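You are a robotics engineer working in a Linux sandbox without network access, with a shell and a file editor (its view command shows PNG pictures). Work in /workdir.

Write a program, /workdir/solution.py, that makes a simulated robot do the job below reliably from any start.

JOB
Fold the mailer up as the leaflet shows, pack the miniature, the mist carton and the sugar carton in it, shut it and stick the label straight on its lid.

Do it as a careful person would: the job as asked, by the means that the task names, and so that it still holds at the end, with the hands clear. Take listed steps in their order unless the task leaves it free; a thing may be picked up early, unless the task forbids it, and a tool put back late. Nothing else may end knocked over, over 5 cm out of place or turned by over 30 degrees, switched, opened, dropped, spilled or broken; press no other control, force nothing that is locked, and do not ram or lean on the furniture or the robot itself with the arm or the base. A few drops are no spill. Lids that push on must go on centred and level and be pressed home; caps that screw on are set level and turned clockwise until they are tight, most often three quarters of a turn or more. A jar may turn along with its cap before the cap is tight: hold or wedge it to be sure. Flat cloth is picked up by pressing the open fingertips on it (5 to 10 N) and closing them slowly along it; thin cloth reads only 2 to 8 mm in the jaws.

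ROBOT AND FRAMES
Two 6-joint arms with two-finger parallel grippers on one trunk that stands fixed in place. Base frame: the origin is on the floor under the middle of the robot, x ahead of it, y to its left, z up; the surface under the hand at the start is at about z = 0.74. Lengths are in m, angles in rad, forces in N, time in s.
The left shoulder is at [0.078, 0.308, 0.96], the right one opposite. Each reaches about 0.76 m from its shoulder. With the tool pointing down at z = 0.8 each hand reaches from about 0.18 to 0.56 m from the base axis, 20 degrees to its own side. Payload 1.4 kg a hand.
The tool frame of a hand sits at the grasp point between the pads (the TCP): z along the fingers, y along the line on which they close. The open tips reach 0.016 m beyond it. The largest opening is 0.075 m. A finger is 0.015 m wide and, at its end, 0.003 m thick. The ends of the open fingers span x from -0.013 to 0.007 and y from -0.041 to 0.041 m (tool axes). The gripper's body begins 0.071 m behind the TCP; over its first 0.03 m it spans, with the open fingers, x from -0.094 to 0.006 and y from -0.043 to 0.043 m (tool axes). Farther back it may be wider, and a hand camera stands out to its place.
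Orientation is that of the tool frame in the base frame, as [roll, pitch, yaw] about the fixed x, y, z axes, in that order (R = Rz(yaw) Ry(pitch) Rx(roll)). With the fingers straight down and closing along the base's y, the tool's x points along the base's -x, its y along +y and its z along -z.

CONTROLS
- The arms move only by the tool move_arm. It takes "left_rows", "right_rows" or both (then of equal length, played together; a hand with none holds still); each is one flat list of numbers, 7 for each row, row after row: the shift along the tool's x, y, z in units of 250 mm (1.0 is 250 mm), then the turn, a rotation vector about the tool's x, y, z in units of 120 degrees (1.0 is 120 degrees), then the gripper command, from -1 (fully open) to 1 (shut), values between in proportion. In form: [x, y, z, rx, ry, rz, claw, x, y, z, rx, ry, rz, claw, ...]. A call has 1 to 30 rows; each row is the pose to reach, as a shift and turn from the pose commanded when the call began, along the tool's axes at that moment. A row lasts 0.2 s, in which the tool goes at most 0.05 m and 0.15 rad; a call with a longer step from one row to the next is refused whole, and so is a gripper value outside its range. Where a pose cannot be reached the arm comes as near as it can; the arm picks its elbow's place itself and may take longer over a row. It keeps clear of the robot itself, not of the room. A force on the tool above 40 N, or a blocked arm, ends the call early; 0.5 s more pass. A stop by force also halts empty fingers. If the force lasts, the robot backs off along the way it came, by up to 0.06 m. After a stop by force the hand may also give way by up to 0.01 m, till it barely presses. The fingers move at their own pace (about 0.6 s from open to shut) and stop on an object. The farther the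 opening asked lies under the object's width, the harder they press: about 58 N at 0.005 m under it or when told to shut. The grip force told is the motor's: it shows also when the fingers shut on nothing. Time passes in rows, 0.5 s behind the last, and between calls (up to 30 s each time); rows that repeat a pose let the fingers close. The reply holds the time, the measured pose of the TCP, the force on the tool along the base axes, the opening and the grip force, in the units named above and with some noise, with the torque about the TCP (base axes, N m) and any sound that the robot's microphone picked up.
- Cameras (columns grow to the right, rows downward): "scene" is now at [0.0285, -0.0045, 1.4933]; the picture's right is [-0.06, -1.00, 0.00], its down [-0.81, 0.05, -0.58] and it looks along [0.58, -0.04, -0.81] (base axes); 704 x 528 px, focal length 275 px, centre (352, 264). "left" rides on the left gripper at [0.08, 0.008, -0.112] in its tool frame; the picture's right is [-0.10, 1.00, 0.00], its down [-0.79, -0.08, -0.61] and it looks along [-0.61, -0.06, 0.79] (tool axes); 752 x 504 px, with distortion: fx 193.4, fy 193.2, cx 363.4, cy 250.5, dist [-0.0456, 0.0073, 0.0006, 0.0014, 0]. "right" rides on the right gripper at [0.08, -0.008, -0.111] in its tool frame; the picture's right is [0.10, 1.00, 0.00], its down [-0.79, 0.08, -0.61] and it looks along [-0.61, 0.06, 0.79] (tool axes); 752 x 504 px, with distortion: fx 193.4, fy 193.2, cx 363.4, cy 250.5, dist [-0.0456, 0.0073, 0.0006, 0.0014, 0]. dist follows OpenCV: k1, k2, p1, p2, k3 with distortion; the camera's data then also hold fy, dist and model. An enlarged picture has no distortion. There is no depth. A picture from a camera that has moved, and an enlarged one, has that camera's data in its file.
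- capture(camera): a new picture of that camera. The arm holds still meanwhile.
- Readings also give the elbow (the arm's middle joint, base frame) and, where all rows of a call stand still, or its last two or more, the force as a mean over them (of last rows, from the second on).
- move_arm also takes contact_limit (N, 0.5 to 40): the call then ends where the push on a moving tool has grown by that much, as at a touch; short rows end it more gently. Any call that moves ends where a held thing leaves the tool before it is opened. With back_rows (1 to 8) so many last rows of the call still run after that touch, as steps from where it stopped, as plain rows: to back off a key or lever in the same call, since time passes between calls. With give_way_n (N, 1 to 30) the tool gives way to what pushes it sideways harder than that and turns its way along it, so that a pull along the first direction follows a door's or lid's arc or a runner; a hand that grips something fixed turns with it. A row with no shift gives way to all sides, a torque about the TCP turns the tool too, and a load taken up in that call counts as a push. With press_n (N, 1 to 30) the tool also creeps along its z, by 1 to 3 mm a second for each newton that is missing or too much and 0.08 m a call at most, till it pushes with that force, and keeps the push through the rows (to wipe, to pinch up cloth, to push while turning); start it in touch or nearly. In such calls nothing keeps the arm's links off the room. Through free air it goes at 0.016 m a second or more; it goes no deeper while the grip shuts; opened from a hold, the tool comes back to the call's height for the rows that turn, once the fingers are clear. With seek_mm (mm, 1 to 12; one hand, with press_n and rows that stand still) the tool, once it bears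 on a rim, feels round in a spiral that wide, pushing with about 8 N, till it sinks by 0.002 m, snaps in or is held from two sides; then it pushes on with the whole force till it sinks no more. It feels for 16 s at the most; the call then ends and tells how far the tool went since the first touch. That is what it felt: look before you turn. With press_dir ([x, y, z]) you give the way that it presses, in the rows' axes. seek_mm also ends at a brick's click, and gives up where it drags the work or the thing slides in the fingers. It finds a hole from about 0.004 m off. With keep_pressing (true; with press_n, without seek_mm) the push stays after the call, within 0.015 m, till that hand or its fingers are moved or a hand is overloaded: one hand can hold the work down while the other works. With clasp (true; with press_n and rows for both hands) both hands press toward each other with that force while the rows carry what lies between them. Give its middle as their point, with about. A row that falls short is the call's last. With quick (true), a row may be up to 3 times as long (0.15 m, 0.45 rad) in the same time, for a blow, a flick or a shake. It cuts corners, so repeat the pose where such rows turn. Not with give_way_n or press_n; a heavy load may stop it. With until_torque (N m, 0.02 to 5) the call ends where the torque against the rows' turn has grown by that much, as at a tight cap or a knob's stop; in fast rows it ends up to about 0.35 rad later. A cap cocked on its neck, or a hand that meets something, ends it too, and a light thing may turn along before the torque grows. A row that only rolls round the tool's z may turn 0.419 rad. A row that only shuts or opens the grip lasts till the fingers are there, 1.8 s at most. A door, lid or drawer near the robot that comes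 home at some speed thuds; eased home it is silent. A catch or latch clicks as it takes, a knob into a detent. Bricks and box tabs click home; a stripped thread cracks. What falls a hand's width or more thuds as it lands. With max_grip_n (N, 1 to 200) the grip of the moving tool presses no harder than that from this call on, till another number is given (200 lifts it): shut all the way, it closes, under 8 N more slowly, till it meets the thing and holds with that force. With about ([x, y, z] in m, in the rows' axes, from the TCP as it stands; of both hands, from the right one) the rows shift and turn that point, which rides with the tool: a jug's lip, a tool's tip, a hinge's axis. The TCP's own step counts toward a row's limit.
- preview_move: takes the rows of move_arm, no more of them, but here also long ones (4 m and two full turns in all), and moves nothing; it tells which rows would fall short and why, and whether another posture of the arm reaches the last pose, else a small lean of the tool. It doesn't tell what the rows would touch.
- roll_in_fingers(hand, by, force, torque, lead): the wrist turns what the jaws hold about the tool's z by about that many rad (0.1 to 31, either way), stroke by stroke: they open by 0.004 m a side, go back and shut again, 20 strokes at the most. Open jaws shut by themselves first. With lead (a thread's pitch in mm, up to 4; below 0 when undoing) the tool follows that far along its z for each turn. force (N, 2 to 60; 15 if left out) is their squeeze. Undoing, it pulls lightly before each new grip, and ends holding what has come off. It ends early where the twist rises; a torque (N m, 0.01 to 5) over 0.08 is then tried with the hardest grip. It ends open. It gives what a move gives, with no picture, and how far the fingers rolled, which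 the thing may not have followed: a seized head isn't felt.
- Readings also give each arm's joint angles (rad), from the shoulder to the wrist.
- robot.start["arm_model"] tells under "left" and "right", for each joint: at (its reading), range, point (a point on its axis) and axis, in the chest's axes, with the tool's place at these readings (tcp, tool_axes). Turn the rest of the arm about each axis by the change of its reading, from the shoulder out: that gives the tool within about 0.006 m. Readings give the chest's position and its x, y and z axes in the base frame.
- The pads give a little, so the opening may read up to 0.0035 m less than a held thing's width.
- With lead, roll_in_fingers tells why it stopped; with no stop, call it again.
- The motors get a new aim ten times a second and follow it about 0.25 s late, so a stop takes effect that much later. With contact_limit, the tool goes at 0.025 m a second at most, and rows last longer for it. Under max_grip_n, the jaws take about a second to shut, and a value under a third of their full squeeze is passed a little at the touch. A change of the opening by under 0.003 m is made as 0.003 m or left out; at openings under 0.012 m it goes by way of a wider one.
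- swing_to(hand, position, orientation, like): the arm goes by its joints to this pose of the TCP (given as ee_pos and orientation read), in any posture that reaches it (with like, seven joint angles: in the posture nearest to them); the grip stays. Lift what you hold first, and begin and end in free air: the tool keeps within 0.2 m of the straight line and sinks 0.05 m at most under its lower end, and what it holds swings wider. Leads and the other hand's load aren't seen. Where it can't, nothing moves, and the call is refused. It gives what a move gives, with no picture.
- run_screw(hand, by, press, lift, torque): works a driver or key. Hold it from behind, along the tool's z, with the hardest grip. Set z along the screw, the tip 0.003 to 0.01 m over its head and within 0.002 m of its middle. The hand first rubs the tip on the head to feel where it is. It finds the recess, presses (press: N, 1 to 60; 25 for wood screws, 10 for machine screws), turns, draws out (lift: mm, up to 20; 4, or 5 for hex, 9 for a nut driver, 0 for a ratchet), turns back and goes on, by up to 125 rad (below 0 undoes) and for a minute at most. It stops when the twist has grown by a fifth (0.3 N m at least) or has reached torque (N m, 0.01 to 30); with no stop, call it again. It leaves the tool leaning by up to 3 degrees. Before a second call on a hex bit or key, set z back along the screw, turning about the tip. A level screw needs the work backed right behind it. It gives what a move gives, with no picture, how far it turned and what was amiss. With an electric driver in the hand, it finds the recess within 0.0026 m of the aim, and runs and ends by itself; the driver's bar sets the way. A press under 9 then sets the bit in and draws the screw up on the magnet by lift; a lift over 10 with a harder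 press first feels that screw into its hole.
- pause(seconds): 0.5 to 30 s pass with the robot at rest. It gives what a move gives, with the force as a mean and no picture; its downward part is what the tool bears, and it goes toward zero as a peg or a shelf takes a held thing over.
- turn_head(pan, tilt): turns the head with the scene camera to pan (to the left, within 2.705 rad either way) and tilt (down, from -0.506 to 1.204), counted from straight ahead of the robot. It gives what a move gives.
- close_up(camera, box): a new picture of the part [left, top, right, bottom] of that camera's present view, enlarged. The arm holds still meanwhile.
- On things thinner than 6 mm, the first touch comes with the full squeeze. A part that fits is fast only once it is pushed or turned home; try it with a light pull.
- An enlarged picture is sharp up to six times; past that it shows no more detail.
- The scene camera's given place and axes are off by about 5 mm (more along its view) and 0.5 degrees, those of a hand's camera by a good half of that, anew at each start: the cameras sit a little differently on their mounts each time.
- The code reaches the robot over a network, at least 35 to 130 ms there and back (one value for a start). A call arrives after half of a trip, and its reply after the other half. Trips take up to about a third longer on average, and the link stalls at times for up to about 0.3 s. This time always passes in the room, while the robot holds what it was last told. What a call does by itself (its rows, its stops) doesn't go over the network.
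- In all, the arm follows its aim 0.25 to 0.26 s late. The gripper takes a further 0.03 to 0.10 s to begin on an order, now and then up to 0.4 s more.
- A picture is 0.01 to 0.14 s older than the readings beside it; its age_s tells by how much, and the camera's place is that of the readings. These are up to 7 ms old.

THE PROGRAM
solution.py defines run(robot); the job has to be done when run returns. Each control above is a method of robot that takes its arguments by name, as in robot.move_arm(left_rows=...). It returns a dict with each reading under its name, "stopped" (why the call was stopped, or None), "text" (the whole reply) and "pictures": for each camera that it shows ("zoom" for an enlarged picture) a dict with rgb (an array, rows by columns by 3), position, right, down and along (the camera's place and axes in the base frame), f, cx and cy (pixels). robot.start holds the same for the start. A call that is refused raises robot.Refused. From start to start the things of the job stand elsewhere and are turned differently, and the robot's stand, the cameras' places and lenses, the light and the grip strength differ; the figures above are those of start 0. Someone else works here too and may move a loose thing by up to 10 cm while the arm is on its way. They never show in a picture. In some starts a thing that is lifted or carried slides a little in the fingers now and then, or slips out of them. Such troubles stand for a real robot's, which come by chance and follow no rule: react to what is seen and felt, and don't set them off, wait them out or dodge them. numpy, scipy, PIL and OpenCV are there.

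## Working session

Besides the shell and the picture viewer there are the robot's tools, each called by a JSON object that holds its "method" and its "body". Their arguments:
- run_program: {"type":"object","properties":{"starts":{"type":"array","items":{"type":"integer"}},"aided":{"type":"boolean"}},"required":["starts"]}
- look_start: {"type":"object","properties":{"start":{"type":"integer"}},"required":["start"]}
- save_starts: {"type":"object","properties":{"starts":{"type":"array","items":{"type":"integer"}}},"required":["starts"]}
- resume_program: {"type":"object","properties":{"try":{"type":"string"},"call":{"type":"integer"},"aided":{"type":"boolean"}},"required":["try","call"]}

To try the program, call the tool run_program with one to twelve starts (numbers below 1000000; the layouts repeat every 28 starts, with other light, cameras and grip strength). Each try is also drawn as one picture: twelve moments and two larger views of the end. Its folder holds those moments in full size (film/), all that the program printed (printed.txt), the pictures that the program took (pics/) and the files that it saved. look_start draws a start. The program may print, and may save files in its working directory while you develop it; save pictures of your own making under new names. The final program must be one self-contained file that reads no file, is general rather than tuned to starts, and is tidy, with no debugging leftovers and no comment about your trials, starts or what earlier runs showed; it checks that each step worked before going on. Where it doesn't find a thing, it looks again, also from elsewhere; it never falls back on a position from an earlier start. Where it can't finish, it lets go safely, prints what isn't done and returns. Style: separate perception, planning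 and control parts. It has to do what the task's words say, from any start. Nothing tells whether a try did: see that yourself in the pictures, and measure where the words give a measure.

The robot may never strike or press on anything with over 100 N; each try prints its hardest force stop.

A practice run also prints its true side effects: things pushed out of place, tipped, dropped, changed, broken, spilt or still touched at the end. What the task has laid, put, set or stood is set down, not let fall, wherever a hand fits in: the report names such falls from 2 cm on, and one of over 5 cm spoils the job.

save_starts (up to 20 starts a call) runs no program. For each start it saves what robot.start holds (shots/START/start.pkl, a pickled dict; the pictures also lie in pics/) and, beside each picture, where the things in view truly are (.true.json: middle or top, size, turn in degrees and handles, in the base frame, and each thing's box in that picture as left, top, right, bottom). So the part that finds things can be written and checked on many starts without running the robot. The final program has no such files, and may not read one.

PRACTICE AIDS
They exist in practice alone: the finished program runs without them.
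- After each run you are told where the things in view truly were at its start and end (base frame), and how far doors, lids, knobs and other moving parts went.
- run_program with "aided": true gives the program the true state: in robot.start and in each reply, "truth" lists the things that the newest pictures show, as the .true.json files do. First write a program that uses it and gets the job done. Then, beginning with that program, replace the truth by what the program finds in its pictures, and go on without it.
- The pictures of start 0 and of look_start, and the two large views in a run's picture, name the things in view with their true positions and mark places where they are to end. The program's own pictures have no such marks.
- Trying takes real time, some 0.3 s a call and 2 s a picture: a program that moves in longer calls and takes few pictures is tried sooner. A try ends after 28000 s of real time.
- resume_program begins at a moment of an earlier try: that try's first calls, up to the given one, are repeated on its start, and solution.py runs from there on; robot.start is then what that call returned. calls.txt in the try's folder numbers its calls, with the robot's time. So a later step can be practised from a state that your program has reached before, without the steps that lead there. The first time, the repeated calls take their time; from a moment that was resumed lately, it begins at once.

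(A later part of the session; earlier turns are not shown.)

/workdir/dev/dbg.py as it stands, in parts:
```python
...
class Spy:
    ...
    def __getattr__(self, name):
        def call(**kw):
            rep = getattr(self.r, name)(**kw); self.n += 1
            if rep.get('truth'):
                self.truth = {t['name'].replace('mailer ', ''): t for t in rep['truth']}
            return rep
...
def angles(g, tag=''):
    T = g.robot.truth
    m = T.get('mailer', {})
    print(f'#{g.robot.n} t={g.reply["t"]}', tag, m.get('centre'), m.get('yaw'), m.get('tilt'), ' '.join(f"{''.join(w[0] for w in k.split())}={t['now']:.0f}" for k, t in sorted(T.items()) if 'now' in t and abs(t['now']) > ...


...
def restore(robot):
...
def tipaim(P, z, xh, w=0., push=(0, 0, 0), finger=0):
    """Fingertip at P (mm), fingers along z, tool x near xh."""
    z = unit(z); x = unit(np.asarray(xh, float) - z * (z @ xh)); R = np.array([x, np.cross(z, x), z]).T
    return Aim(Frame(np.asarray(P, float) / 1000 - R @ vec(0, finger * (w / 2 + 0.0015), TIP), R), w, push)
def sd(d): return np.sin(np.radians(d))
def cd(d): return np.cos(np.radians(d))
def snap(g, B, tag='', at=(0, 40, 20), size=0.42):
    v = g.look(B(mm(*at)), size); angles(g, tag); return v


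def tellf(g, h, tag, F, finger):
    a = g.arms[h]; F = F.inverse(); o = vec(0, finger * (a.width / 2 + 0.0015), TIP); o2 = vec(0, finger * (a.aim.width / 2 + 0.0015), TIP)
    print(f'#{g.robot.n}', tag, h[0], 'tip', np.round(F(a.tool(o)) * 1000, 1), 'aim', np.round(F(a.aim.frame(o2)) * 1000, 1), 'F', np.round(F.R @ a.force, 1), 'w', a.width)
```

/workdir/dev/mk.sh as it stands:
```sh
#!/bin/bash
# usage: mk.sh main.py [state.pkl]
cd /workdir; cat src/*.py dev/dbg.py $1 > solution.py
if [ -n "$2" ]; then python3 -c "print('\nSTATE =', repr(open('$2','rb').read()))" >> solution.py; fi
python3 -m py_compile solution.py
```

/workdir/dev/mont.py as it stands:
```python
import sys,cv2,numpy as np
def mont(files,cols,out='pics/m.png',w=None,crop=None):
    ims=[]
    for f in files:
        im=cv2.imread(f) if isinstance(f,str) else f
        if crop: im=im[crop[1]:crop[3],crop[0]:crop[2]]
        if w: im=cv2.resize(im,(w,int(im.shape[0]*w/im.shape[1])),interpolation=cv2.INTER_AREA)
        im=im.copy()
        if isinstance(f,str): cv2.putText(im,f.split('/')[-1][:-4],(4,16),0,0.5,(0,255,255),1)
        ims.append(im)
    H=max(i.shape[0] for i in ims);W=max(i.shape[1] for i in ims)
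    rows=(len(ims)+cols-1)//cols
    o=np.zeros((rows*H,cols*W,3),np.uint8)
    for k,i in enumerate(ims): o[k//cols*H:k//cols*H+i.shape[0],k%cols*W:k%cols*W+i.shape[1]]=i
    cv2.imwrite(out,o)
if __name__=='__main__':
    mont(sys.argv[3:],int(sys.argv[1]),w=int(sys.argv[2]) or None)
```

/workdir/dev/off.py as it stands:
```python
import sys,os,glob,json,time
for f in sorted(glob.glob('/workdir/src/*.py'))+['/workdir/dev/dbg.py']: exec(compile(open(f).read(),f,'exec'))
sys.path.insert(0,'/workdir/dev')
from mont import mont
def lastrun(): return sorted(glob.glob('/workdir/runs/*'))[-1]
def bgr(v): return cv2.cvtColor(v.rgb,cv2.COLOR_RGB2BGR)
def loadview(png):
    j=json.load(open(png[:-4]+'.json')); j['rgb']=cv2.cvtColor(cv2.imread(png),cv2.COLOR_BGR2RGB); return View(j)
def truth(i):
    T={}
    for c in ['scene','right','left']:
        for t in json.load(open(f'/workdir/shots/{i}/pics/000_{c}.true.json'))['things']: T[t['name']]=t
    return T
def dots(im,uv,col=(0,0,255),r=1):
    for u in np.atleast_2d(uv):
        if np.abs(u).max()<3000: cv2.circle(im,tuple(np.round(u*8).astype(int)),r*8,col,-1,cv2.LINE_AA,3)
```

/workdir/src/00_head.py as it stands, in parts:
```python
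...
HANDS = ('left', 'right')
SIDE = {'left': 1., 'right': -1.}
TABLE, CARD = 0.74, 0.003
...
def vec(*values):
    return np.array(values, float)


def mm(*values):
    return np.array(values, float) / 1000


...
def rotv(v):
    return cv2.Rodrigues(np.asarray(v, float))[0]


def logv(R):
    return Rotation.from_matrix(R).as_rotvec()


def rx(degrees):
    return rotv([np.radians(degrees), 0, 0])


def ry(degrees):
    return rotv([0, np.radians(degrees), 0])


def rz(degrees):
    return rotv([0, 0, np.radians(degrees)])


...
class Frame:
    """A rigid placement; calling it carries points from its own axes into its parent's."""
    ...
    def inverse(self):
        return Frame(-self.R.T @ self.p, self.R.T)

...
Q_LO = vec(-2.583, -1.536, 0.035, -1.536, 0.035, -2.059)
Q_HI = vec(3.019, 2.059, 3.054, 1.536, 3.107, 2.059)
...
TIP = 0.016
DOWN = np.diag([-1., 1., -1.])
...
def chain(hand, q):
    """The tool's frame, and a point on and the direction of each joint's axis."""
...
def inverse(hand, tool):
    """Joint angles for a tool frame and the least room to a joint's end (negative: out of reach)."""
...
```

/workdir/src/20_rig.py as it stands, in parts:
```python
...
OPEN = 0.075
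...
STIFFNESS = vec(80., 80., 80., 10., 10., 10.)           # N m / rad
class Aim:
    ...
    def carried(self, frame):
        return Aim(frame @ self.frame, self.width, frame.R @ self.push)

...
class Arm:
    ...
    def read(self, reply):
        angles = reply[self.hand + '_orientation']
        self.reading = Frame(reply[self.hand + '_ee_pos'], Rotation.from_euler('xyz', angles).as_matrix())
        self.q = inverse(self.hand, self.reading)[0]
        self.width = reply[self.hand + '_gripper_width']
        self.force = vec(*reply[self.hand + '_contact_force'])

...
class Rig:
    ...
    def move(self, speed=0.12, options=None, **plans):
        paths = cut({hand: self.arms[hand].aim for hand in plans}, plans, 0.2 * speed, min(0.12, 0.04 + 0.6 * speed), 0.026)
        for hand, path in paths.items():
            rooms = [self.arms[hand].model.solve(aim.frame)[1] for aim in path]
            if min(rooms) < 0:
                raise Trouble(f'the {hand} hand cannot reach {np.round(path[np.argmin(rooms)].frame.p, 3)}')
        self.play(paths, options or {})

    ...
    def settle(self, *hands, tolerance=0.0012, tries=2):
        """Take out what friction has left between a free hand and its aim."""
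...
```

View /workdir/pics/m.png

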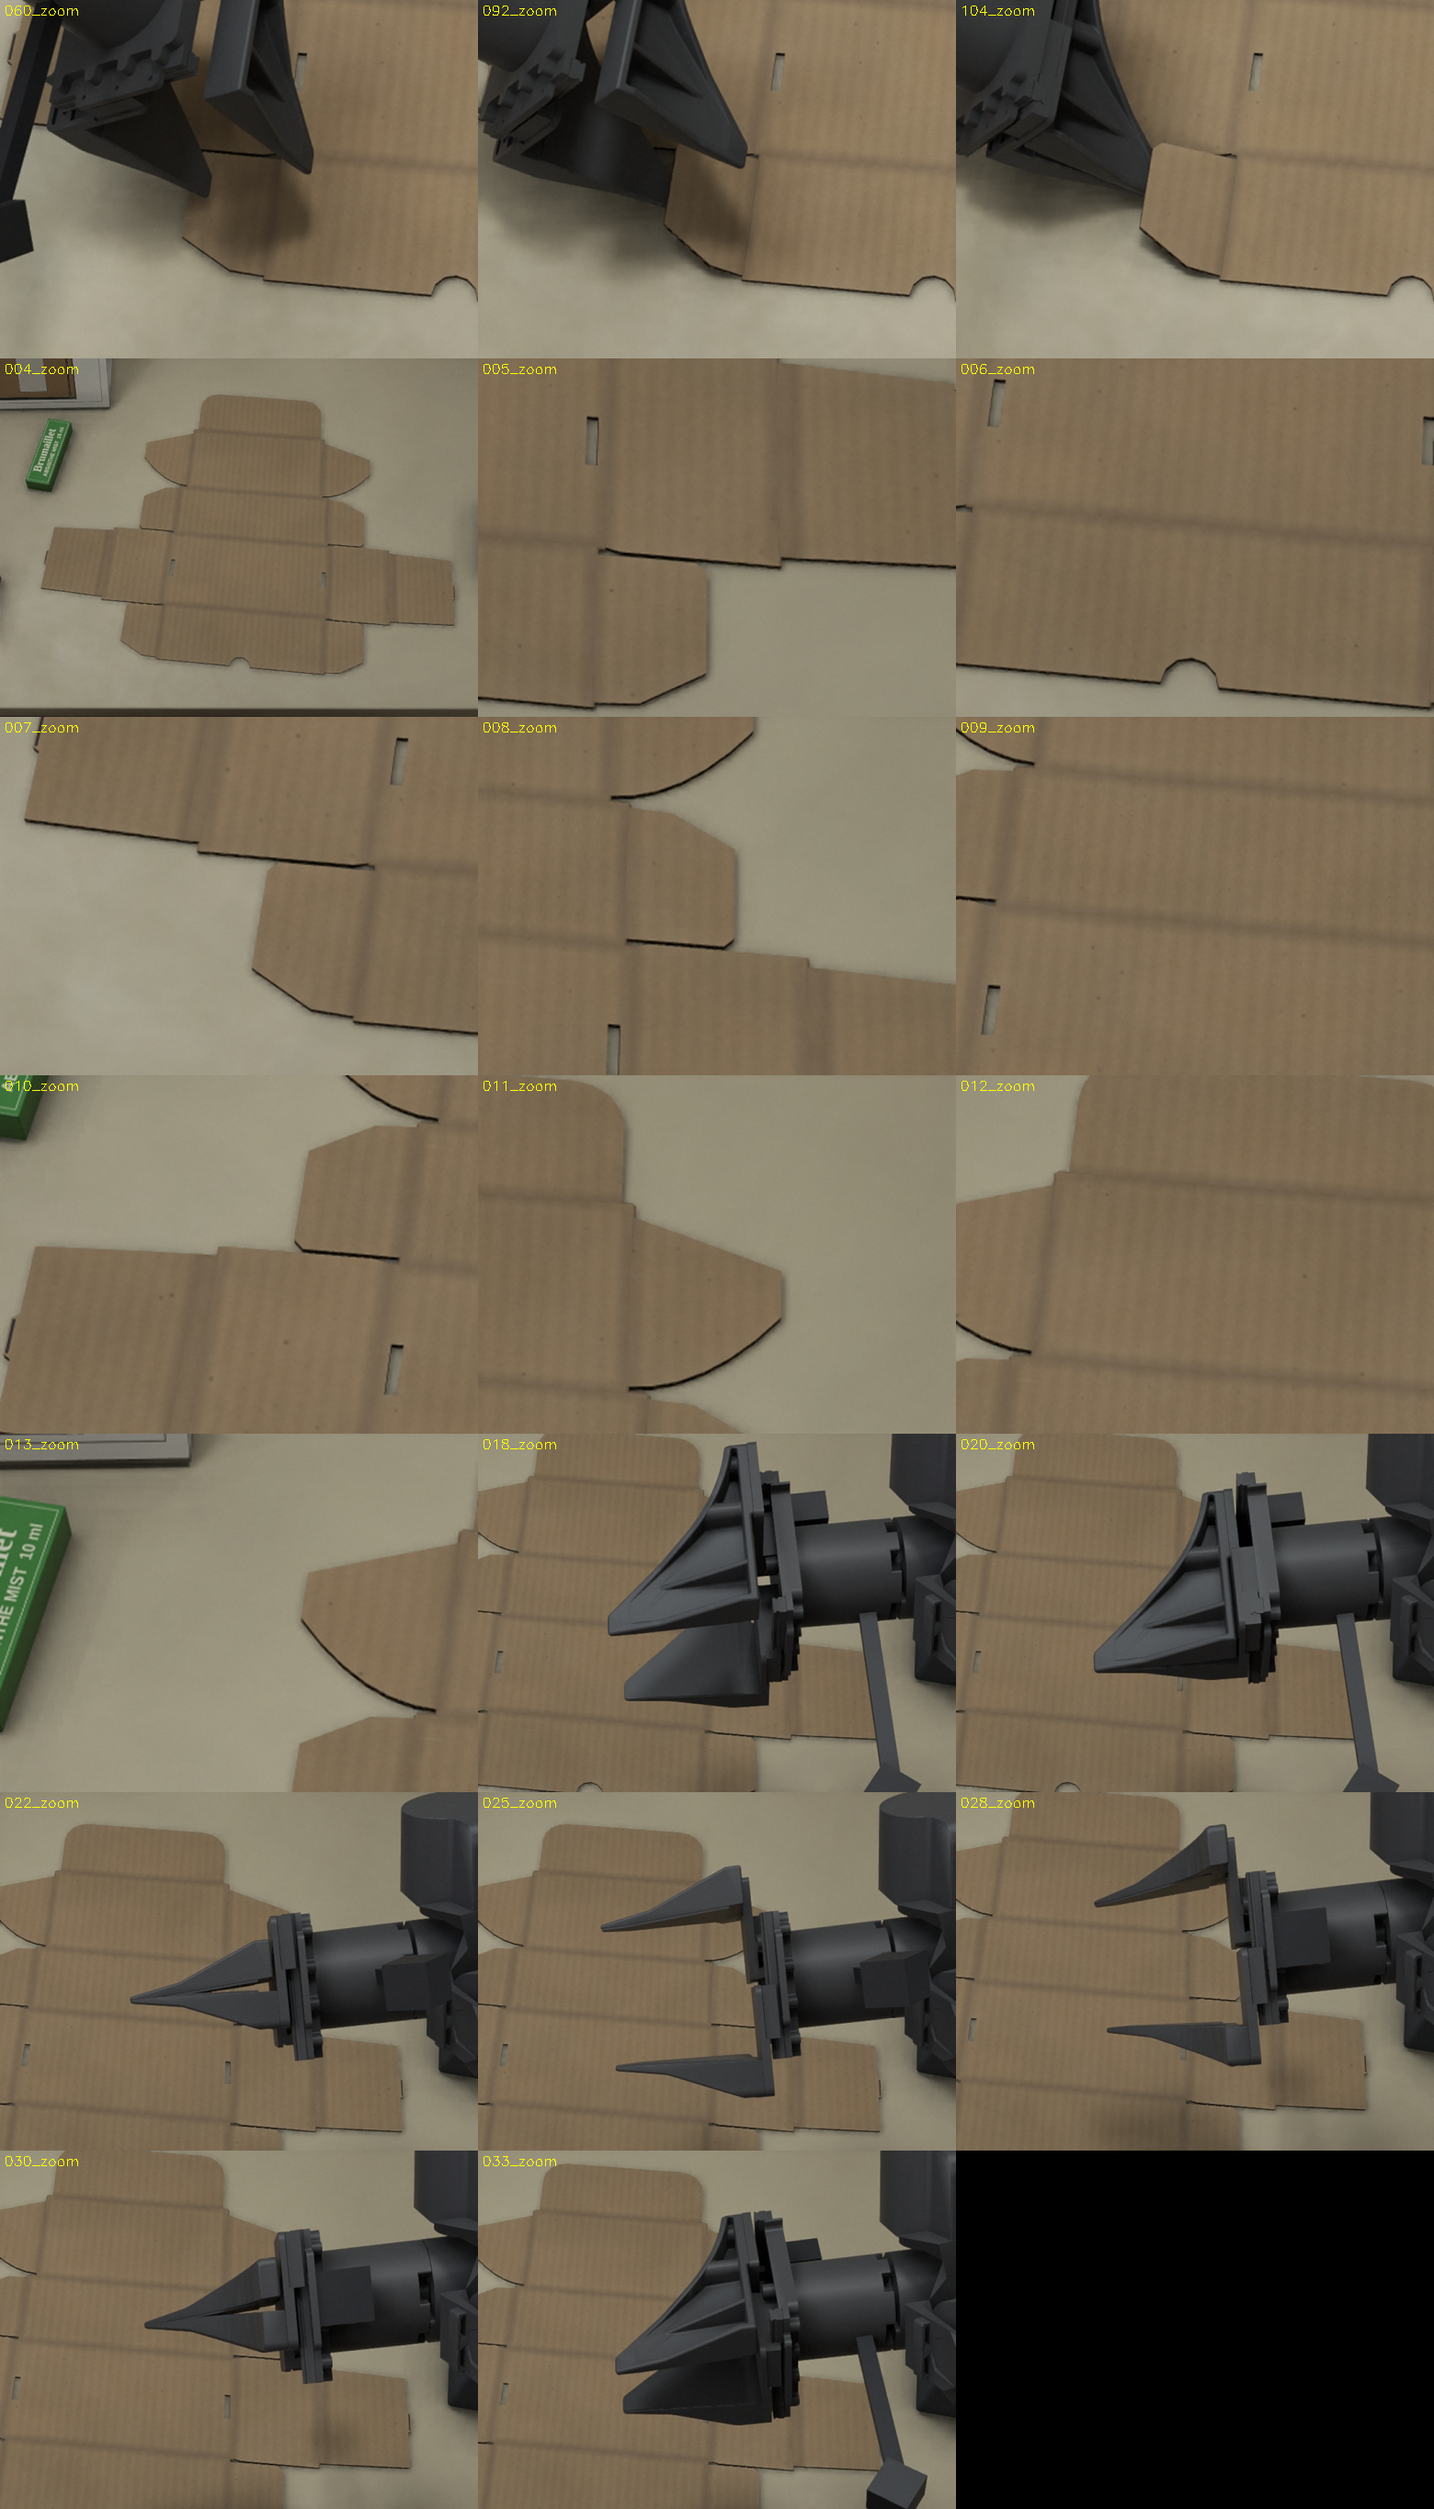

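```bash
cd /workdir && cat > src/05_model.py <<'E'


# ----------------------------------------------------------------------------------------------
# The mailer and the hands as shapes
# ----------------------------------------------------------------------------------------------

def mirrored(half):
    return half + [(-x, y) for x, y in half[::-1]]


def panel_table():
    """Each panel's parent, a point of its crease, the way it runs from there, and its outline (mm, lying flat)."""
    table = {
        'floor': (None, (0, 0), (0, 1), mirrored([(93.3, -46.5), (93.3, 46.5)])),
        'front': ('floor', (0, -46.5), (0, -1),
                  mirrored([(3, -102.3), (9, -106.5), (11, -113), (90.5, -113), (90.5, -46.5)])),
        'back': ('floor', (0, 46.5), (0, 1), mirrored([(90.5, 46.5), (90.5, 113.5)])),
        'lid': ('back', (0, 113.5), (0, 1), mirrored([(82.7, 113.5), (82.7, 203.4)])),
        'flap': ('lid', (0, 203.4), (0, 1), mirrored([(78, 203.4), (78, 241), (76, 250), (71, 258), (63, 263), (54, 265)]))}
    ear = [(90, 50), (128, 50), (132, 54), (132, 95.3), (107, 110.5), (90, 111.5)]
    for side, s in (('L', -1), ('R', 1)):
        for name, parent, crease, outline in (
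                ('front ear', 'front', 90, [(x, -y) for x, y in ear[::-1]]),
                ('back ear', 'back', 90, ear),
                ('outer', 'floor', 93.3, [(93.3, -48), (160.4, -48), (160.4, 48), (93.3, 48)]),
                ('top', 'outer' + side, 160.4, [(160.4, -44.3), (167.3, -44.2), (167.3, 44.2), (160.4, 44.3)]),
                ('inner', 'top' + side, 167.3, [(167.3, -44.2), (231.5, -41), (231.5, 41), (167.3, 44.2)]),
                ('wing', 'lid', 82.4, [(82.4, 116), (92, 117), (102, 120.3), (112, 126), (122, 133.8), (131, 142.5),
                                       (139.7, 153.5), (139.7, 176.5), (82.4, 196.5)])):
            table[name + side] = (parent, (s * crease, 0), (s, 0), [(s * x, y) for x, y in outline[::s]])
    return {name: (parent, mm(*crease, 1.5), vec(*way, 0), np.array([(x, y, 1.5) for x, y in outline]) / 1000)
            for name, (parent, crease, way, outline) in table.items()}


PANELS = panel_table()


class Mailer:
    """The floor's frame on the table and how far each crease is folded (degrees)."""

    def __init__(self, frame, angles=None):
        self.frame, self.angles = frame, {name: 0. for name in PANELS if name != 'floor'}
        self.angles.update(angles or {})

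    def folded(self, **angles):
        return Mailer(self.frame, {**self.angles, **angles})

    def place(self, name):
        """What carries a panel from the flat blank's axes to where it is."""
        parent, crease, way, _ = PANELS[name]
        if parent is None:
            return self.frame
        turn = rotv(np.radians(self.angles[name]) * np.cross(way, [0, 0, 1]))
        return self.place(parent) @ Frame(crease - turn @ crease, turn)

    def outline(self, name):
        return self.place(name)(PANELS[name][3])


def lattice(low, high, step):
    axes = [np.linspace(a, b, max(2, int(np.ceil((b - a) / step)) + 1)) for a, b in zip(low, high)]
    return np.stack(np.meshgrid(*axes), -1).reshape(-1, 3)


# Height over the fingertip, the finger's two edges (tool x) and its thickness there, in mm.
FINGER = np.array([(0, -6, 4, 2.5), (4, -11, 6, 3), (16, -22, 6, 4.5), (28, -34, 6, 6), (48, -58, 6, 14), (60, -78, 6, 19),
                   (68, -98, 6, 22), (86, -98, 6, 22)]) / 1000


def hand_points(width):
    """Points on a hand in its tool frame: the fingers, and the rest of it."""
    fingers = []
    for up in np.r_[0:0.03:0.004, 0.03:0.087:0.008]:
        a, b, thick = (np.interp(up, FINGER[:, 0], FINGER[:, k]) for k in (1, 2, 3))
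        fingers += [(x, s * (width / 2 + t), TIP - up) for x in np.linspace(a, b, 3 + int((b - a) / 0.012))
                    for s in (-1, 1) for t in (0, thick)]
    motor = [(-0.044 + 0.03 * np.cos(a), 0.03 * np.sin(a), z) for a in np.arange(0, 6.2, 0.52) for z in np.arange(-0.2, -0.095, 0.015)]
    rest = [lattice(mm(-94, -43, -100), mm(6, 43, -71), 0.014), motor, lattice(mm(62, -26, -140), mm(104, 26, -100), 0.014),
            np.linspace(mm(-15, 0, -135), mm(75, 0, -125), 8)]
    return np.array(fingers), np.vstack(rest)
E
cat > dev/chk.py <<'E'
from scipy.spatial import cKDTree
def panel_dist(M,name,pts):
    loc=M.place(name).inverse()(pts); poly=PANELS[name][3][:,:2]
    a=poly; b=np.roll(poly,-1,0); d=b-a
    t=np.clip(((loc[:,None,:2]-a)*d).sum(2)/(d*d).sum(1),0,1)
    e=np.linalg.norm(loc[:,None,:2]-a-t[...,None]*d,axis=2).min(1)
    x,y=loc[:,0:1],loc[:,1:2]
    ins=(((a[:,1]>y)!=(b[:,1]>y))&(x<a[:,0]+(y-a[:,1])*d[:,0]/np.where(d[:,1]==0,1e-9,d[:,1]))).sum(1)%2==1
    return np.hypot(np.where(ins,0,e),loc[:,2]-0.0015)-0.0015
def arm_pts(h,aim):
    q,room=inverse(h,aim.frame); _,P,ax=chain(h,q); out=[]
    for a,b,r in ((P[1],P[2],.04),(P[2],P[3],.035),(P[3],P[4],.035)):
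        for s in np.linspace(0,1,8): out.append((*(a+s*(b-a)),r))
    return np.array(out),room,q
def allpts(aim): 
    f,r=hand_points(aim.width); return aim.frame(np.vstack([f,r]))
def hands_gap(al,ar):
    L=np.vstack([np.c_[allpts(al),np.zeros(len(allpts(al)))],arm_pts('left',al)[0]]); R=np.vstack([np.c_[allpts(ar),np.zeros(len(allpts(ar)))],arm_pts('right',ar)[0]])
    from scipy.spatial.distance import cdist
    return (cdist(L[:,:3],R[:,:3])-L[:,3:]-R[:,3]).min()
def report(M,tag='',near=6,**aims):
    s=tag
    for h,a in aims.items():
        q,room=inverse(h,a.frame); p=allpts(a); f,r=hand_points(a.width); hi=np.r_[f[:,2]<TIP-0.012,np.ones(len(r),bool)]
        s+=f' | {h[0]} room {room:.2f}'+(f'(J{np.argmin(np.minimum(q-Q_LO,Q_HI-q))+1})' if room<0.15 else '')+f' tbl {(p[hi,2].min()-TABLE)*1000:.0f}'
        for n in PANELS:
            d=panel_dist(M,n,p[hi]).min()*1000
            if d<near: s+=f' {n}:{d:.0f}'
    if len(aims)==2: s+=f' | gap {hands_gap(aims["left"],aims["right"])*1000:.0f}'
    print(s)
def draw(M,aims,views=((0,90),(0,0),(90,0)),scale=1000,size=420,out='pics/m.png',centre=(0,30,70)):
    ims=[]
    for az,el in views:
        R=(M.frame.R@rz(az)@rx(90-el)); c=M.frame(mm(*centre)); im=np.full((size,size,3),255,np.uint8)
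        def pr(p): q=(p-c)@R; return np.round(np.c_[size/2+q[:,0]*scale,size/2-q[:,1]*scale]).astype(np.int32)
        for n in PANELS: cv2.polylines(im,[pr(M.outline(n))],True,(40,90,150),1,cv2.LINE_AA)
        for a,col in zip(aims,((200,60,0),(0,130,0),(0,0,200),(150,0,150))):
            for u in pr(allpts(a)): cv2.circle(im,tuple(u),1,col,-1)
        ims.append(im)
    return np.hstack(ims)
E
echo "exec(open('/workdir/dev/chk.py').read())" >> dev/off.py
cat > /tmp/a.py <<'E'
exec(open('/workdir/dev/off.py').read())
B=Frame([0.40,-0.0,0.74],rz(-90)); M=Mailer(B)
for tilt in (10,30,45,55):
  for xh,fing in (((1,0,0),1),((-1,0,0),-1)):
    z=(0,sd(tilt),-cd(tilt))
    for x in (-45,):
        a=tipaim((x,-120,1),z,xh,0.05,finger=fing).carried(B)
        r=tipaim((50,30,3),(-sd(25),0,-cd(25)),(-1,0,0)).carried(B)
        r2=tipaim((50,30,3),(-sd(25),0,-cd(25)),(0,-1,0)).carried(B)
        report(M,f'tilt {tilt} xh {xh} {np.round(a.frame.R[:,1],1)}',left=a,right=r); 
report(M,'',right=r2)
E
python3 /tmp/a.py
```

```text
tilt 10 xh (1, 0, 0) [-1.  -0.  -0.2] | l room -0.28(J6) tbl 16 | r room 0.11(J6) tbl 8 floor:5 | gap 84
tilt 10 xh (-1, 0, 0) [1.  0.  0.2] | l room 1.07 tbl 16 | r room 0.11(J6) tbl 8 floor:5 | gap 55
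tilt 30 xh (1, 0, 0) [-0.9 -0.  -0.5] | l room -0.39(J6) tbl 13 | r room 0.11(J6) tbl 8 floor:5 | gap 118
tilt 30 xh (-1, 0, 0) [0.9 0.  0.5] | l room 0.90 tbl 13 | r room 0.11(J6) tbl 8 floor:5 | gap 84
tilt 45 xh (1, 0, 0) [-0.7 -0.  -0.7] | l room -0.45(J6) tbl 10 | r room 0.11(J6) tbl 8 floor:5 | gap 138
tilt 45 xh (-1, 0, 0) [0.7 0.  0.7] | l room 0.79 tbl 10 | r room 0.11(J6) tbl 8 floor:5 | gap 110
tilt 55 xh (1, 0, 0) [-0.6 -0.  -0.8] | l room -0.47(J6) tbl 8 | r room 0.11(J6) tbl 8 floor:5 | gap 148
tilt 55 xh (-1, 0, 0) [0.6 0.  0.8] | l room 0.63 tbl 8 | r room 0.11(J6) tbl 8 floor:5 | gap 125
 | r room 0.98 tbl 16
```

```bash
cd /workdir && cat > dev/e6.py <<'E'

def run(robot):
    g, st = restore(robot); B = st['blank']
    def go(speed=0.1, **k): g.move(speed=speed, **{h: [a.carried(B) for a in v] for h, v in k.items()})
    zr=(-sd(25),0,-cd(25))
    def H(z,push=(0,0,0)): return tipaim((45, 33, z), zr, (1, 0, 0), push=push)
    go(right=[H(150),H(15)]); go(0.03, right=[H(3), H(3,(0, -2, -16))])
    x=-40
    def arc(a,r,off=0): return (x, -46.5-r*cd(a)-off*sd(a), 1.5+r*sd(a)-off*cd(a))
    def S(tag): snap(g, B, tag, (-20, -70, 0), 0.16)
    for tilt,F in ((10,10),(30,10),(55,10),(55,5),(40,14)):
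        z = (0, sd(tilt), -cd(tilt)); X = (-1, 0, 0)
        def T(P,push=(0,0,0),w=0.03): return tipaim(P,z,X,w,push,finger=-1)
        go(left=[T((x, -122, 60)), T((x, -122, 12))]); g.settle('left')
        go(0.03, left=[T((x, -122, 0.5), (0, 0, 0))]); tellf(g, 'left', 'down', B, -1)
        go(0.02, left=[T((x, -114, 0.5), (0, 0, -1)), T((x, -114, 0.5), (0, F, -1))]); tellf(g, 'left', 'in', B, -1)
        for a in (8,16,30):
            go(0.02, left=[T(arc(a,67.5), (0, F*cd(a), -F*sd(a)))]); tellf(g, 'left', a, B, -1)
            S(f'{tilt} {F} {a}')
        go(0.03, left=[T(arc(30,67)),T(arc(25,90))])
        S('free')
        def V(P,push=(0,0,0)): return tipaim(P,(0,0.3,-1),X,0.0,push)
        go(left=[V((x,-105,50))]); go(0.04,left=[V((x,-105,3)),V((x,-105,3),(0,0,-6))]); S('pressed'); go(left=[V((x,-105,50))]); S('after')
E
dev/mk.sh dev/e6.py runs/006_start5/state36.pkl
```

```text
(no output)
```

{"method": "resume_program", "body": {"try": "006_start5", "call": 36, "aided": true}}

```text
start 5: the program crashed; ended at 95 s after 28 calls; force stops 1, the hardest at 42 N; side effects: gs box is still touched; picture: runs/012_start5/film.png
truly, at the start (base frame, m): mailer middle [0.425, -0.045, 0.741], turned -96.0 degrees; miniature middle [0.374, 0.265, 0.75], turned -5.0 degrees; mailer inside top [0.429, -0.046, 0.743], turned -96.0 degrees; mist carton middle [0.59, 0.196, 0.748], turned -11.0 degrees; sugar carton middle [0.428, 0.373, 0.748], turned 153.0 degrees; label middle [0.407, -0.37, 0.815], turned -101.0 degrees; label feeder middle [0.456, -0.38, 0.777], turned -101.0 degrees; mailer right inner wall middle [0.405, -0.244, 0.741], turned to -0.0 degrees (shut 90.0, open 0.0); mailer right wall top middle [0.409,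 -0.208, 0.741], turned to -0.0 degrees (shut 90.0, open 0.0); mailer right front ear middle [0.336, -0.147, 0.741], turned to -0.0 degrees (shut 90.0, open 0.0); mailer right outer wall middle [0.412, -0.172, 0.741], turned to -0.0 degrees (shut 90.0, open 0.0); mailer right back ear middle [0.492, -0.163, 0.741], turned to 0.0 degrees (shut 90.0, open 0.0)
truly, at the end (base frame, m): mailer middle [0.427, -0.045, 0.741], turned -97.0 degrees; miniature middle [0.374, 0.265, 0.75], turned -5.0 degrees; mailer inside top [0.431, -0.045, 0.743], turned -97.0 degrees; mist carton middle [0.59, 0.196, 0.748], turned -11.0 degrees; sugar carton middle [0.428, 0.373, 0.748], turned 153.0 degrees; label middle [0.407, -0.37, 0.815], turned -101.0 degrees; mailer front wall middle [0.347, -0.035, 0.742], turned to 0.3 degrees (shut 90.0, open 0.0); mailer back wall middle [0.506, -0.054, 0.741], turned to 0.0 degrees (shut 90.0, open 0.0); mailer right back ear middle [0.492, -0.163, 0.742], turned to 0.0 degrees (shut 90.0, open 0.0); mailer right outer wall middle [0.412, -0.171, 0.742], turned to 0.0 degrees (shut 90.0, open 0.0); mailer left front ear middle [0.362, 0.074, 0.742], turned to 0.0 degrees (shut 90.0, open 0.0); mailer right wall top middle [0.408, -0.207, 0.742], turned to -0.0 degrees (shut 90.0, open 0.0); mailer right front ear middle [0.336, -0.145, 0.742], turned to 0.0 degrees (shut 90.0, open 0.0); mailer right lid wing middle [0.571, -0.168, 0.742], turned to 0.0 degrees (shut 90.0, open 0.0); mailer lid middle [0.584, -0.063, 0.741], turned to -0.0 degrees (shut 90.0, open 0.0); mailer right inner wall middle [0.403, -0.243, 0.742], turned to -0.0 degrees (shut 90.0, open 0.0)
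truly, parts that move: mailer right inner wall turns from 90 (shut) to 0 (open) degrees: -0 at the start, -0 to -0 on the way, -0 at the end; mailer right wall top turns from 90 (shut) to 0 (open) degrees: -0 at the start, -0 to -0 on the way, -0 at the end; mailer right front ear turns from 90 (shut) to 0 (open) degrees: -0 at the start, -0 to -0 on the way, 0 at the end; mailer right outer wall turns from 90 (shut) to 0 (open) degrees: -0 at the start, -0 to -0 on the way, 0 at the end; mailer right back ear turns from 90 (shut) to 0 (open) degrees: 0 at the start, 0 to 0 on the way, 0 at the end; mailer back wall turns from 90 (shut) to 0 (open) degrees: -0 at the start, -0 to -0 on the way, 0 at the end; mailer front wall turns from 90 (shut) to 0 (open) degrees: 0 at the start, 0 to 0.3 on the way, 0.3 at the end; mailer right lid wing turns from 90 (shut) to 0 (open) degrees: 0 at the start, 0 to 0 on the way, 0 at the end
#45 down l tip [ -40.5 -122.8    0.5] aim [ -40.  -122.     0.5] F [ 1.4 -0.7  7.1] w 0.0302
#46 in l tip [ -43.2 -110.2    2.2] aim [ -40.  -114.     0.5] F [-1.4 -5.5  1. ] w 0.0307
#47 8 l tip [ -43.5 -110.3    1.7] aim [ -40.  -113.3   10.9] F [-1.5 -4.5  1.3] w 0.0307
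#48 t=78.1 10 10 8 [0.426, -0.045, 0.741] -97.0 0 
#49 16 l tip [ -43.5 -110.2    1.7] aim [ -40.  -111.4   20.1] F [-0.4 -5.4 -0.2] w 0.0307
#50 t=79.2 10 10 16 [0.426, -0.045, 0.741] -97.0 0 
#51 30 l tip [ -43.7 -110.     1.7] aim [ -40.  -105.    35.2] F [-1.3 -5.   1.6] w 0.0307
#52 t=80.7 10 10 30 [0.426, -0.045, 0.741] -97.0 0 
#54 t=83.0 free [0.426, -0.045, 0.741] -97.0 0 
#57 t=86.6 pressed [0.426, -0.045, 0.741] -97.0 0 
#59 t=87.9 after [0.426, -0.045, 0.741] -97.0 0 
#63 down l tip [ -46.8 -137.4   -1.6] aim [ -40.  -122.     0.5] F [ -2.2 -14.9  32.6] w 0.0299
Traceback (most recent call last):
  File "solution.py", line 687, in run
    go(0.02, left=[T((x, -114, 0.5), (0, 0, -1)), T((x, -114, 0.5), (0, F, -1))]); tellf(g, 'left', 'in', B, -1)
    ~~^^^^^^^^^^^^^^^^^^^^^^^^^^^^^^^^^^^^^^^^^^^^^^^^^^^^^^^^^^^^^^^^^^^^^^^^^^^
  File "solution.py", line 675, in go
    def go(speed=0.1, **k): g.move(speed=speed, **{h: [a.carried(B) for a in v] for h, v in k.items()})
                            ~~~~~~^^^^^^^^^^^^^^^^^^^^^^^^^^^^^^^^^^^^^^^^^^^^^^^^^^^^^^^^^^^^^^^^^^^^^
  File "solution.py", line 515, in move
    self.play(paths, options or {})
    ~~~~~~~~~^^^^^^^^^^^^^^^^^^^^^^
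  File "solution.py", line 526, in play
    raise Trouble(f"a move was stopped ({self.reply['stopped']})")
<run_path>.Trouble: a move was stopped (stopped in row 6 (left hand): the force on the tool passed its limit at 42 N (the readings are from after the stop); the commanded pose is now the measured one)
```

```bash
cd /workdir && tail -30 runs/012_start5/calls.txt | cut -c1-260
```

```text
35 52.3 s capture
36 55.5 s move_arm
37 55.6 s capture
38 62.2 s move_arm
39 63.0 s move_arm
40 65.4 s move_arm
41 72.1 s move_arm
42 72.8 s move_arm
43 73.8 s move_arm
44 74.7 s move_arm
45 75.7 s move_arm
46 77.3 s move_arm
47 78.1 s move_arm
48 78.2 s close_up
49 79.2 s move_arm
50 79.3 s close_up
51 80.7 s move_arm
52 80.8 s close_up
53 83.0 s move_arm
54 83.1 s close_up
55 84.2 s move_arm
56 86.6 s move_arm
57 86.7 s close_up
58 87.9 s move_arm
59 88.0 s close_up
60 89.8 s move_arm
61 90.6 s move_arm
62 91.4 s move_arm
63 92.5 s move_arm
64 94.5 s move_arm
```

View /workdir/runs/012_start5/film/06_79s.png

```text
The path /workdir/runs/012_start5/film/06_79s.png does not exist. Please provide a valid path.
```

```bash
cd /workdir && python3 - <<'E'
import re
s=open('dev/dbg.py').read()
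s=s.replace("""            if rep.get('truth'):""","""            txt = rep.get('text', '')
            if name == 'move_arm' and (globals().get('VERB') or any(w in txt for w in ('short', 'reach', 'sound', 'clear', 'click'))):
                print(f'#{self.n} TEXT', ' / '.join(l for l in txt.split('\\n') if not l.startswith(('left_', 'right_', 'chest', 'head', 't:')))[:420])
            if rep.get('truth'):""")
open('dev/dbg.py','w').write(s)
E
python3 dev/mont.py 2 500 runs/012_start5/pics/048_zoom.png runs/012_start5/pics/052_zoom.png; ls runs/012_start5/pics/*.png runs/012_start5/film
```

```text
runs/012_start5/pics/047_scene.png
runs/012_start5/pics/061_zoom.png
runs/012_start5/pics/063_zoom.png
runs/012_start5/pics/065_zoom.png
runs/012_start5/pics/068_zoom.png
runs/012_start5/pics/071_zoom.png
runs/012_start5/pics/073_zoom.png

runs/012_start5/film:
00_52s.png
01_56s.png
02_56s.png
03_62s.png
04_72s.png
05_72s.png
06_77s.png
07_77s.png
08_83s.png
09_90s.png
10_90s.png
11_95s.png[ WARN:0@0.012] global loadsave.cpp:275 findDecoder imread_('runs/012_start5/pics/048_zoom.png'): can't open/read file: check file path/integrity
Traceback (most recent call last):
  File "/workdir/dev/mont.py", line 17, in <module>
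    mont(sys.argv[3:],int(sys.argv[1]),w=int(sys.argv[2]) or None)
    ~~~~^^^^^^^^^^^^^^^^^^^^^^^^^^^^^^^^^^^^^^^^^^^^^^^^^^^^^^^^^^
  File "/workdir/dev/mont.py", line 7, in mont
    if w: im=cv2.resize(im,(w,int(im.shape[0]*w/im.shape[1])),interpolation=cv2.INTER_AREA)
                                  ^^^^^^^^
AttributeError: 'NoneType' object has no attribute 'shape'
```

```bash
cd /workdir && cat > /tmp/a.py <<'E'
exec(open('/workdir/dev/off.py').read())
B=Frame([0.425,-0.045,0.74],rz(-96)); M=Mailer(B)
for tilt in (10,30,55):
    z=(0,sd(tilt),-cd(tilt))
    a=tipaim((-40,-114,1),z,(-1,0,0),0.03,finger=-1).carried(B)
    r=tipaim((45,33,3),(-sd(25),0,-cd(25)),(1,0,0)).carried(B)
    report(M,f'tilt {tilt}',left=a,right=r); 
    q=inverse('left',a.frame)[0]; tool,P,ax=chain('left',q); J=np.cross(ax,a.frame(vec(0,0,TIP))-P)
    C=B.R.T@J.T@np.diag(1/STIFFNESS)@J@B.R; print(np.round(C*1000,2), np.round(np.degrees(J@B.R[:,1]*10/STIFFNESS),1))
E
python3 /tmp/a.py; sed -i 's/^def run(robot):/VERB=1\ndef run(robot):/; s/for tilt,F in (.*/for tilt,F in ((10,10),):/' dev/e6.py; dev/mk.sh dev/e6.py runs/006_start5/state36.pkl
```

```text
tilt 10 | l room 0.98 tbl 16 | r room 1.05 tbl 15 | gap 61
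[[7.75 1.93 0.81]
 [1.93 6.67 1.98]
 [0.81 1.98 2.55]] [-1.9 -1.  -1.9 -9.5  7.4 -2.5]
tilt 30 | l room 1.06 tbl 13 | r room 1.05 tbl 15 | gap 92
[[7.85 1.45 1.32]
 [1.45 4.75 2.76]
 [1.32 2.76 3.3 ]] [-1.9 -0.8 -1.7 -7.3  6.4 -2.2]
tilt 55 | l room 0.70 tbl 8 | r room 1.05 tbl 15 | gap 124
[[6.79 0.4  0.96]
 [0.4  2.24 2.03]
 [0.96 2.03 4.08]] [-1.9 -0.6 -1.2 -4.1  3.3 -1.4]
```

{"method": "resume_program", "body": {"try": "006_start5", "call": 36, "aided": true}}

```text
start 5: the program ran to its end; ended at 87 s after 22 calls; force stops 0; side effects: gs box is still touched; picture: runs/013_start5/film.png
truly, at the start (base frame, m): mailer middle [0.425, -0.045, 0.741], turned -96.0 degrees; miniature middle [0.374, 0.265, 0.75], turned -5.0 degrees; mailer inside top [0.429, -0.046, 0.743], turned -96.0 degrees; mist carton middle [0.59, 0.196, 0.748], turned -11.0 degrees; sugar carton middle [0.428, 0.373, 0.748], turned 153.0 degrees; label middle [0.407, -0.37, 0.815], turned -101.0 degrees; label feeder middle [0.456, -0.38, 0.777], turned -101.0 degrees; mailer right inner wall middle [0.405, -0.244, 0.741], turned to -0.0 degrees (shut 90.0, open 0.0); mailer right wall top middle [0.409, -0.208, 0.741], turned to -0.0 degrees (shut 90.0, open 0.0); mailer right front ear middle [0.336, -0.147, 0.741], turned to -0.0 degrees (shut 90.0, open 0.0); mailer right outer wall middle [0.412, -0.172, 0.741], turned to -0.0 degrees (shut 90.0, open 0.0); mailer right back ear middle [0.492, -0.163, 0.741], turned to 0.0 degrees (shut 90.0, open 0.0)
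truly, at the end (base frame, m): mailer middle [0.427, -0.045, 0.741], turned -97.0 degrees; miniature middle [0.374, 0.265, 0.75], turned -5.0 degrees; mailer inside top [0.431, -0.045, 0.743], turned -97.0 degrees; mist carton middle [0.59, 0.196, 0.748], turned -11.0 degrees; sugar carton middle [0.428, 0.373, 0.748], turned 153.0 degrees; label middle [0.407, -0.37, 0.815], turned -101.0 degrees; mailer front wall middle [0.348, -0.035, 0.742], turned to 1.3 degrees (shut 90.0, open 0.0); mailer back wall middle [0.506, -0.054, 0.741], turned to 0.0 degrees (shut 90.0, open 0.0); mailer right back ear middle [0.491, -0.163, 0.741], turned to 0.0 degrees (shut 90.0, open 0.0); mailer right outer wall middle [0.412, -0.171, 0.742], turned to 0.0 degrees (shut 90.0, open 0.0); mailer left front ear middle [0.362, 0.074, 0.742], turned to 0.0 degrees (shut 90.0, open 0.0); mailer right wall top middle [0.407, -0.207, 0.742], turned to -0.0 degrees (shut 90.0, open 0.0); mailer right front ear middle [0.336, -0.145, 0.742], turned to 0.0 degrees (shut 90.0, open 0.0); mailer right lid wing middle [0.57, -0.169, 0.742], turned to 0.0 degrees (shut 90.0, open 0.0); mailer lid middle [0.584, -0.063, 0.742], turned to -0.0 degrees (shut 90.0, open 0.0); mailer right inner wall middle [0.403, -0.243, 0.742], turned to -0.0 degrees (shut 90.0, open 0.0)
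truly, parts that move: mailer right inner wall turns from 90 (shut) to 0 (open) degrees: -0 at the start, -0 to -0 on the way, -0 at the end; mailer right wall top turns from 90 (shut) to 0 (open) degrees: -0 at the start, -0 to -0 on the way, -0 at the end; mailer right front ear turns from 90 (shut) to 0 (open) degrees: -0 at the start, -0 to -0 on the way, 0 at the end; mailer right outer wall turns from 90 (shut) to 0 (open) degrees: -0 at the start, -0 to -0 on the way, 0 at the end; mailer right back ear turns from 90 (shut) to 0 (open) degrees: 0 at the start, 0 to 0 on the way, 0 at the end; mailer back wall turns from 90 (shut) to 0 (open) degrees: -0 at the start, -0 to -0 on the way, 0 at the end; mailer front wall turns from 90 (shut) to 0 (open) degrees: 0 at the start, 0 to 1.3 on the way, 1.3 at the end; mailer right lid wing turns from 90 (shut) to 0 (open) degrees: 0 at the start, 0 to 0 on the way, 0 at the end
#38 TEXT right joints allow a turn about the tool's z of: [3.142, -1.047]
#39 TEXT right joints allow a turn about the tool's z of: [3.142, -1.047]
#40 TEXT right joints allow a turn about the tool's z of: [3.142, -1.047]
#41 TEXT left joints allow a turn about the tool's z of: [1.396, -2.793]
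#42 TEXT left joints allow a turn about the tool's z of: [1.396, -2.793]
#43 TEXT left joints allow a turn about the tool's z of: [1.396, -2.793]
#44 TEXT left joints allow a turn about the tool's z of: [1.396, -2.793]
#44 down l tip [ -38.7 -122.5    0.5] aim [ -40.  -122.     0.5] F [ 2.7 -0.4  7.3] w 0.0302
#45 TEXT left hand out of reach, approached as far as the arm can: row 5 (row 5: the arm would meet the other arm; short by 0.008 m and 0.035 rad) / left joints allow a turn about the tool's z of: [1.396, 0.0]
#45 in l tip [ -41.4 -111.7    0.9] aim [ -40.  -114.     0.5] F [-1.6 -6.8  2. ] w 0.0307
#46 TEXT left hand out of reach, approached as far as the arm can: row 1 (row 1: the arm would meet the other arm; short by 0.012 m and 0.017 rad) / left joints allow a turn about the tool's z of: [1.396, 0.0]
#46 8 l tip [ -41.7 -111.7    0.5] aim [ -40.  -113.3   10.9] F [-1.3 -5.7  1. ] w 0.0307
#47 t=77.2 10 10 8 [0.425, -0.045, 0.741] -96.0 0 
#48 TEXT left joints allow a turn about the tool's z of: [1.396, 0.0]
#48 16 l tip [ -42.4 -111.     1.2] aim [ -40.  -111.4   20.1] F [-0.9 -4.2 -0.2] w 0.0307
#49 t=78.6 10 10 16 [0.426, -0.045, 0.741] -96.0 0 
#50 TEXT left hand out of reach, approached as far as the arm can: row 3 (row 3: the arm would meet the other arm; short by 0.003 m and 0.017 rad) / left joints allow a turn about the tool's z of: [1.396, 0.0]
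#50 30 l tip [ -43.4 -110.     2.5] aim [ -40.  -105.    35.2] F [-1.4 -4.8  0.3] w 0.0307
#51 t=79.9 10 10 30 [0.427, -0.045, 0.741] -97.0 0 fw=1
#52 TEXT left joints allow a turn about the tool's z of: [1.396, -2.793]
#53 t=82.2 free [0.427, -0.045, 0.741] -97.0 0 fw=1
#54 TEXT left joints allow a turn about the tool's z of: [1.396, -2.618]
#55 TEXT left joints allow a turn about the tool's z of: [0.873, -0.873]
#56 t=85.7 pressed [0.427, -0.045, 0.741] -97.0 0 fw=1
#57 TEXT left joints allow a turn about the tool's z of: [1.396, -2.793]
#58 t=87.0 after [0.427, -0.045, 0.741] -97.0 0 fw=1
```

```bash
cd /workdir && cat > dev/e7.py <<'E'

import re
def run(robot):
    g, st = restore(robot); rng=np.random.default_rng(1); out=[]
    def rows(h,frames,w):
        o=g.arms[h].command.frame.inverse(); r=[]
        for f in frames:
            s=o@f; r+=[*(s.p/0.25),*(logv(s.R)/np.radians(120)),1-2*w/OPEN]
        return [float(v) for v in r]
    while len(out)<260:
        R={};P={};W={}
        for h in HANDS:
            s=SIDE[h]; R[h]=rx(-s*rng.uniform(-10,50))@ry(-rng.uniform(-15,45))@rz(-s*rng.uniform(-60,150))@DOWN; W[h]=rng.choice([0,0.075])
        c=vec(rng.uniform(.3,.45),rng.uniform(-.05,.05),.80); d=vec(rng.uniform(-.12,.12),0,rng.uniform(-.03,.07))
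        fl=[Frame(c+d/2+vec(0,.13-k*.005,0),R['left']) for k in range(30)]; fr=[Frame(c-d/2-vec(0,.13-k*.005,0),R['right']) for k in range(30)]
        if min(inverse(h,f)[1] for h,F in (('left',fl),('right',fr)) for f in (F[0],F[15],F[-1]))<0.05: continue
        t=robot.preview_move(left_rows=rows('left',fl,W['left']),right_rows=rows('right',fr,W['right']))['text']
        if len(out)<3: print(t[:700])
        out.append((t,[(f.p,f.R) for f in fl],[(f.p,f.R) for f in fr],W))
    pickle.dump(out,open('prev.pkl','wb'))
E
dev/mk.sh dev/e7.py runs/006_start5/state36.pkl
```

```text
(no output)
```

{"method": "resume_program", "body": {"try": "006_start5", "call": 36, "aided": true}}

```text
start 5: the program ran to its end; ended at 83 s after 261 calls; force stops 0; side effects: none; picture: runs/014_start5/film.png
truly, at the start (base frame, m): mailer middle [0.425, -0.045, 0.741], turned -96.0 degrees; miniature middle [0.374, 0.265, 0.75], turned -5.0 degrees; mailer inside top [0.429, -0.046, 0.743], turned -96.0 degrees; mist carton middle [0.59, 0.196, 0.748], turned -11.0 degrees; sugar carton middle [0.428, 0.373, 0.748], turned 153.0 degrees; label middle [0.407, -0.37, 0.815], turned -101.0 degrees; label feeder middle [0.456, -0.38, 0.777], turned -101.0 degrees; mailer right inner wall middle [0.405, -0.244, 0.741], turned to -0.0 degrees (shut 90.0, open 0.0); mailer right wall top middle [0.409, -0.208, 0.741], turned to -0.0 degrees (shut 90.0, open 0.0); mailer right front ear middle [0.336, -0.147, 0.741], turned to -0.0 degrees (shut 90.0, open 0.0); mailer right outer wall middle [0.412, -0.172, 0.741], turned to -0.0 degrees (shut 90.0, open 0.0); mailer right back ear middle [0.492, -0.163, 0.741], turned to 0.0 degrees (shut 90.0, open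 0.0)
truly, at the end (base frame, m): mailer middle [0.425, -0.045, 0.741], turned -96.0 degrees; miniature middle [0.374, 0.265, 0.75], turned -5.0 degrees; mailer inside top [0.429, -0.046, 0.743], turned -96.0 degrees; mist carton middle [0.59, 0.196, 0.748], turned -11.0 degrees; sugar carton middle [0.428, 0.373, 0.748], turned 153.0 degrees; label middle [0.407, -0.37, 0.815], turned -101.0 degrees; label feeder middle [0.456, -0.38, 0.777], turned -101.0 degrees; mailer right inner wall middle [0.405, -0.244, 0.741], turned to -0.0 degrees (shut 90.0, open 0.0); mailer right wall top middle [0.409, -0.208, 0.741], turned to -0.0 degrees (shut 90.0, open 0.0)
truly, parts that move: mailer right inner wall turns from 90 (shut) to 0 (open) degrees: -0 at the start, -0 to -0 on the way, -0 at the end; mailer right wall top turns from 90 (shut) to 0 (open) degrees: -0 at the start, -0 to -0 on the way, -0 at the end; mailer right front ear turns from 90 (shut) to 0 (open) degrees: -0 at the start, -0 to -0 on the way, -0 at the end; mailer right outer wall turns from 90 (shut) to 0 (open) degrees: -0 at the start, -0 to -0 on the way, -0 at the end; mailer right back ear turns from 90 (shut) to 0 (open) degrees: 0 at the start, 0 to 0 on the way, 0 at the end
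left hand would fall short: row 1, 2, 3, 4, 5, 6, 7, 8, 9, 10, 11, 12, 13, 14, 15, 16, 17, 18, 19, 20, 21, 22, 23, 24, 25, 26, 27, 28, 29, 30 (row 1: the arm would meet the robot's body; short by 0.005 m and 0.017 rad; no clear posture reaches the last pose from here; it does with the tool turned by [-0.105, 0.175, -0.157] rad about the base axes)
left hand would fall short: row 19 (row 19: the arm would meet the other arm; short by 0.004 m and 0.0 rad; another posture of the arm reaches the last pose)
every row is in reach
```

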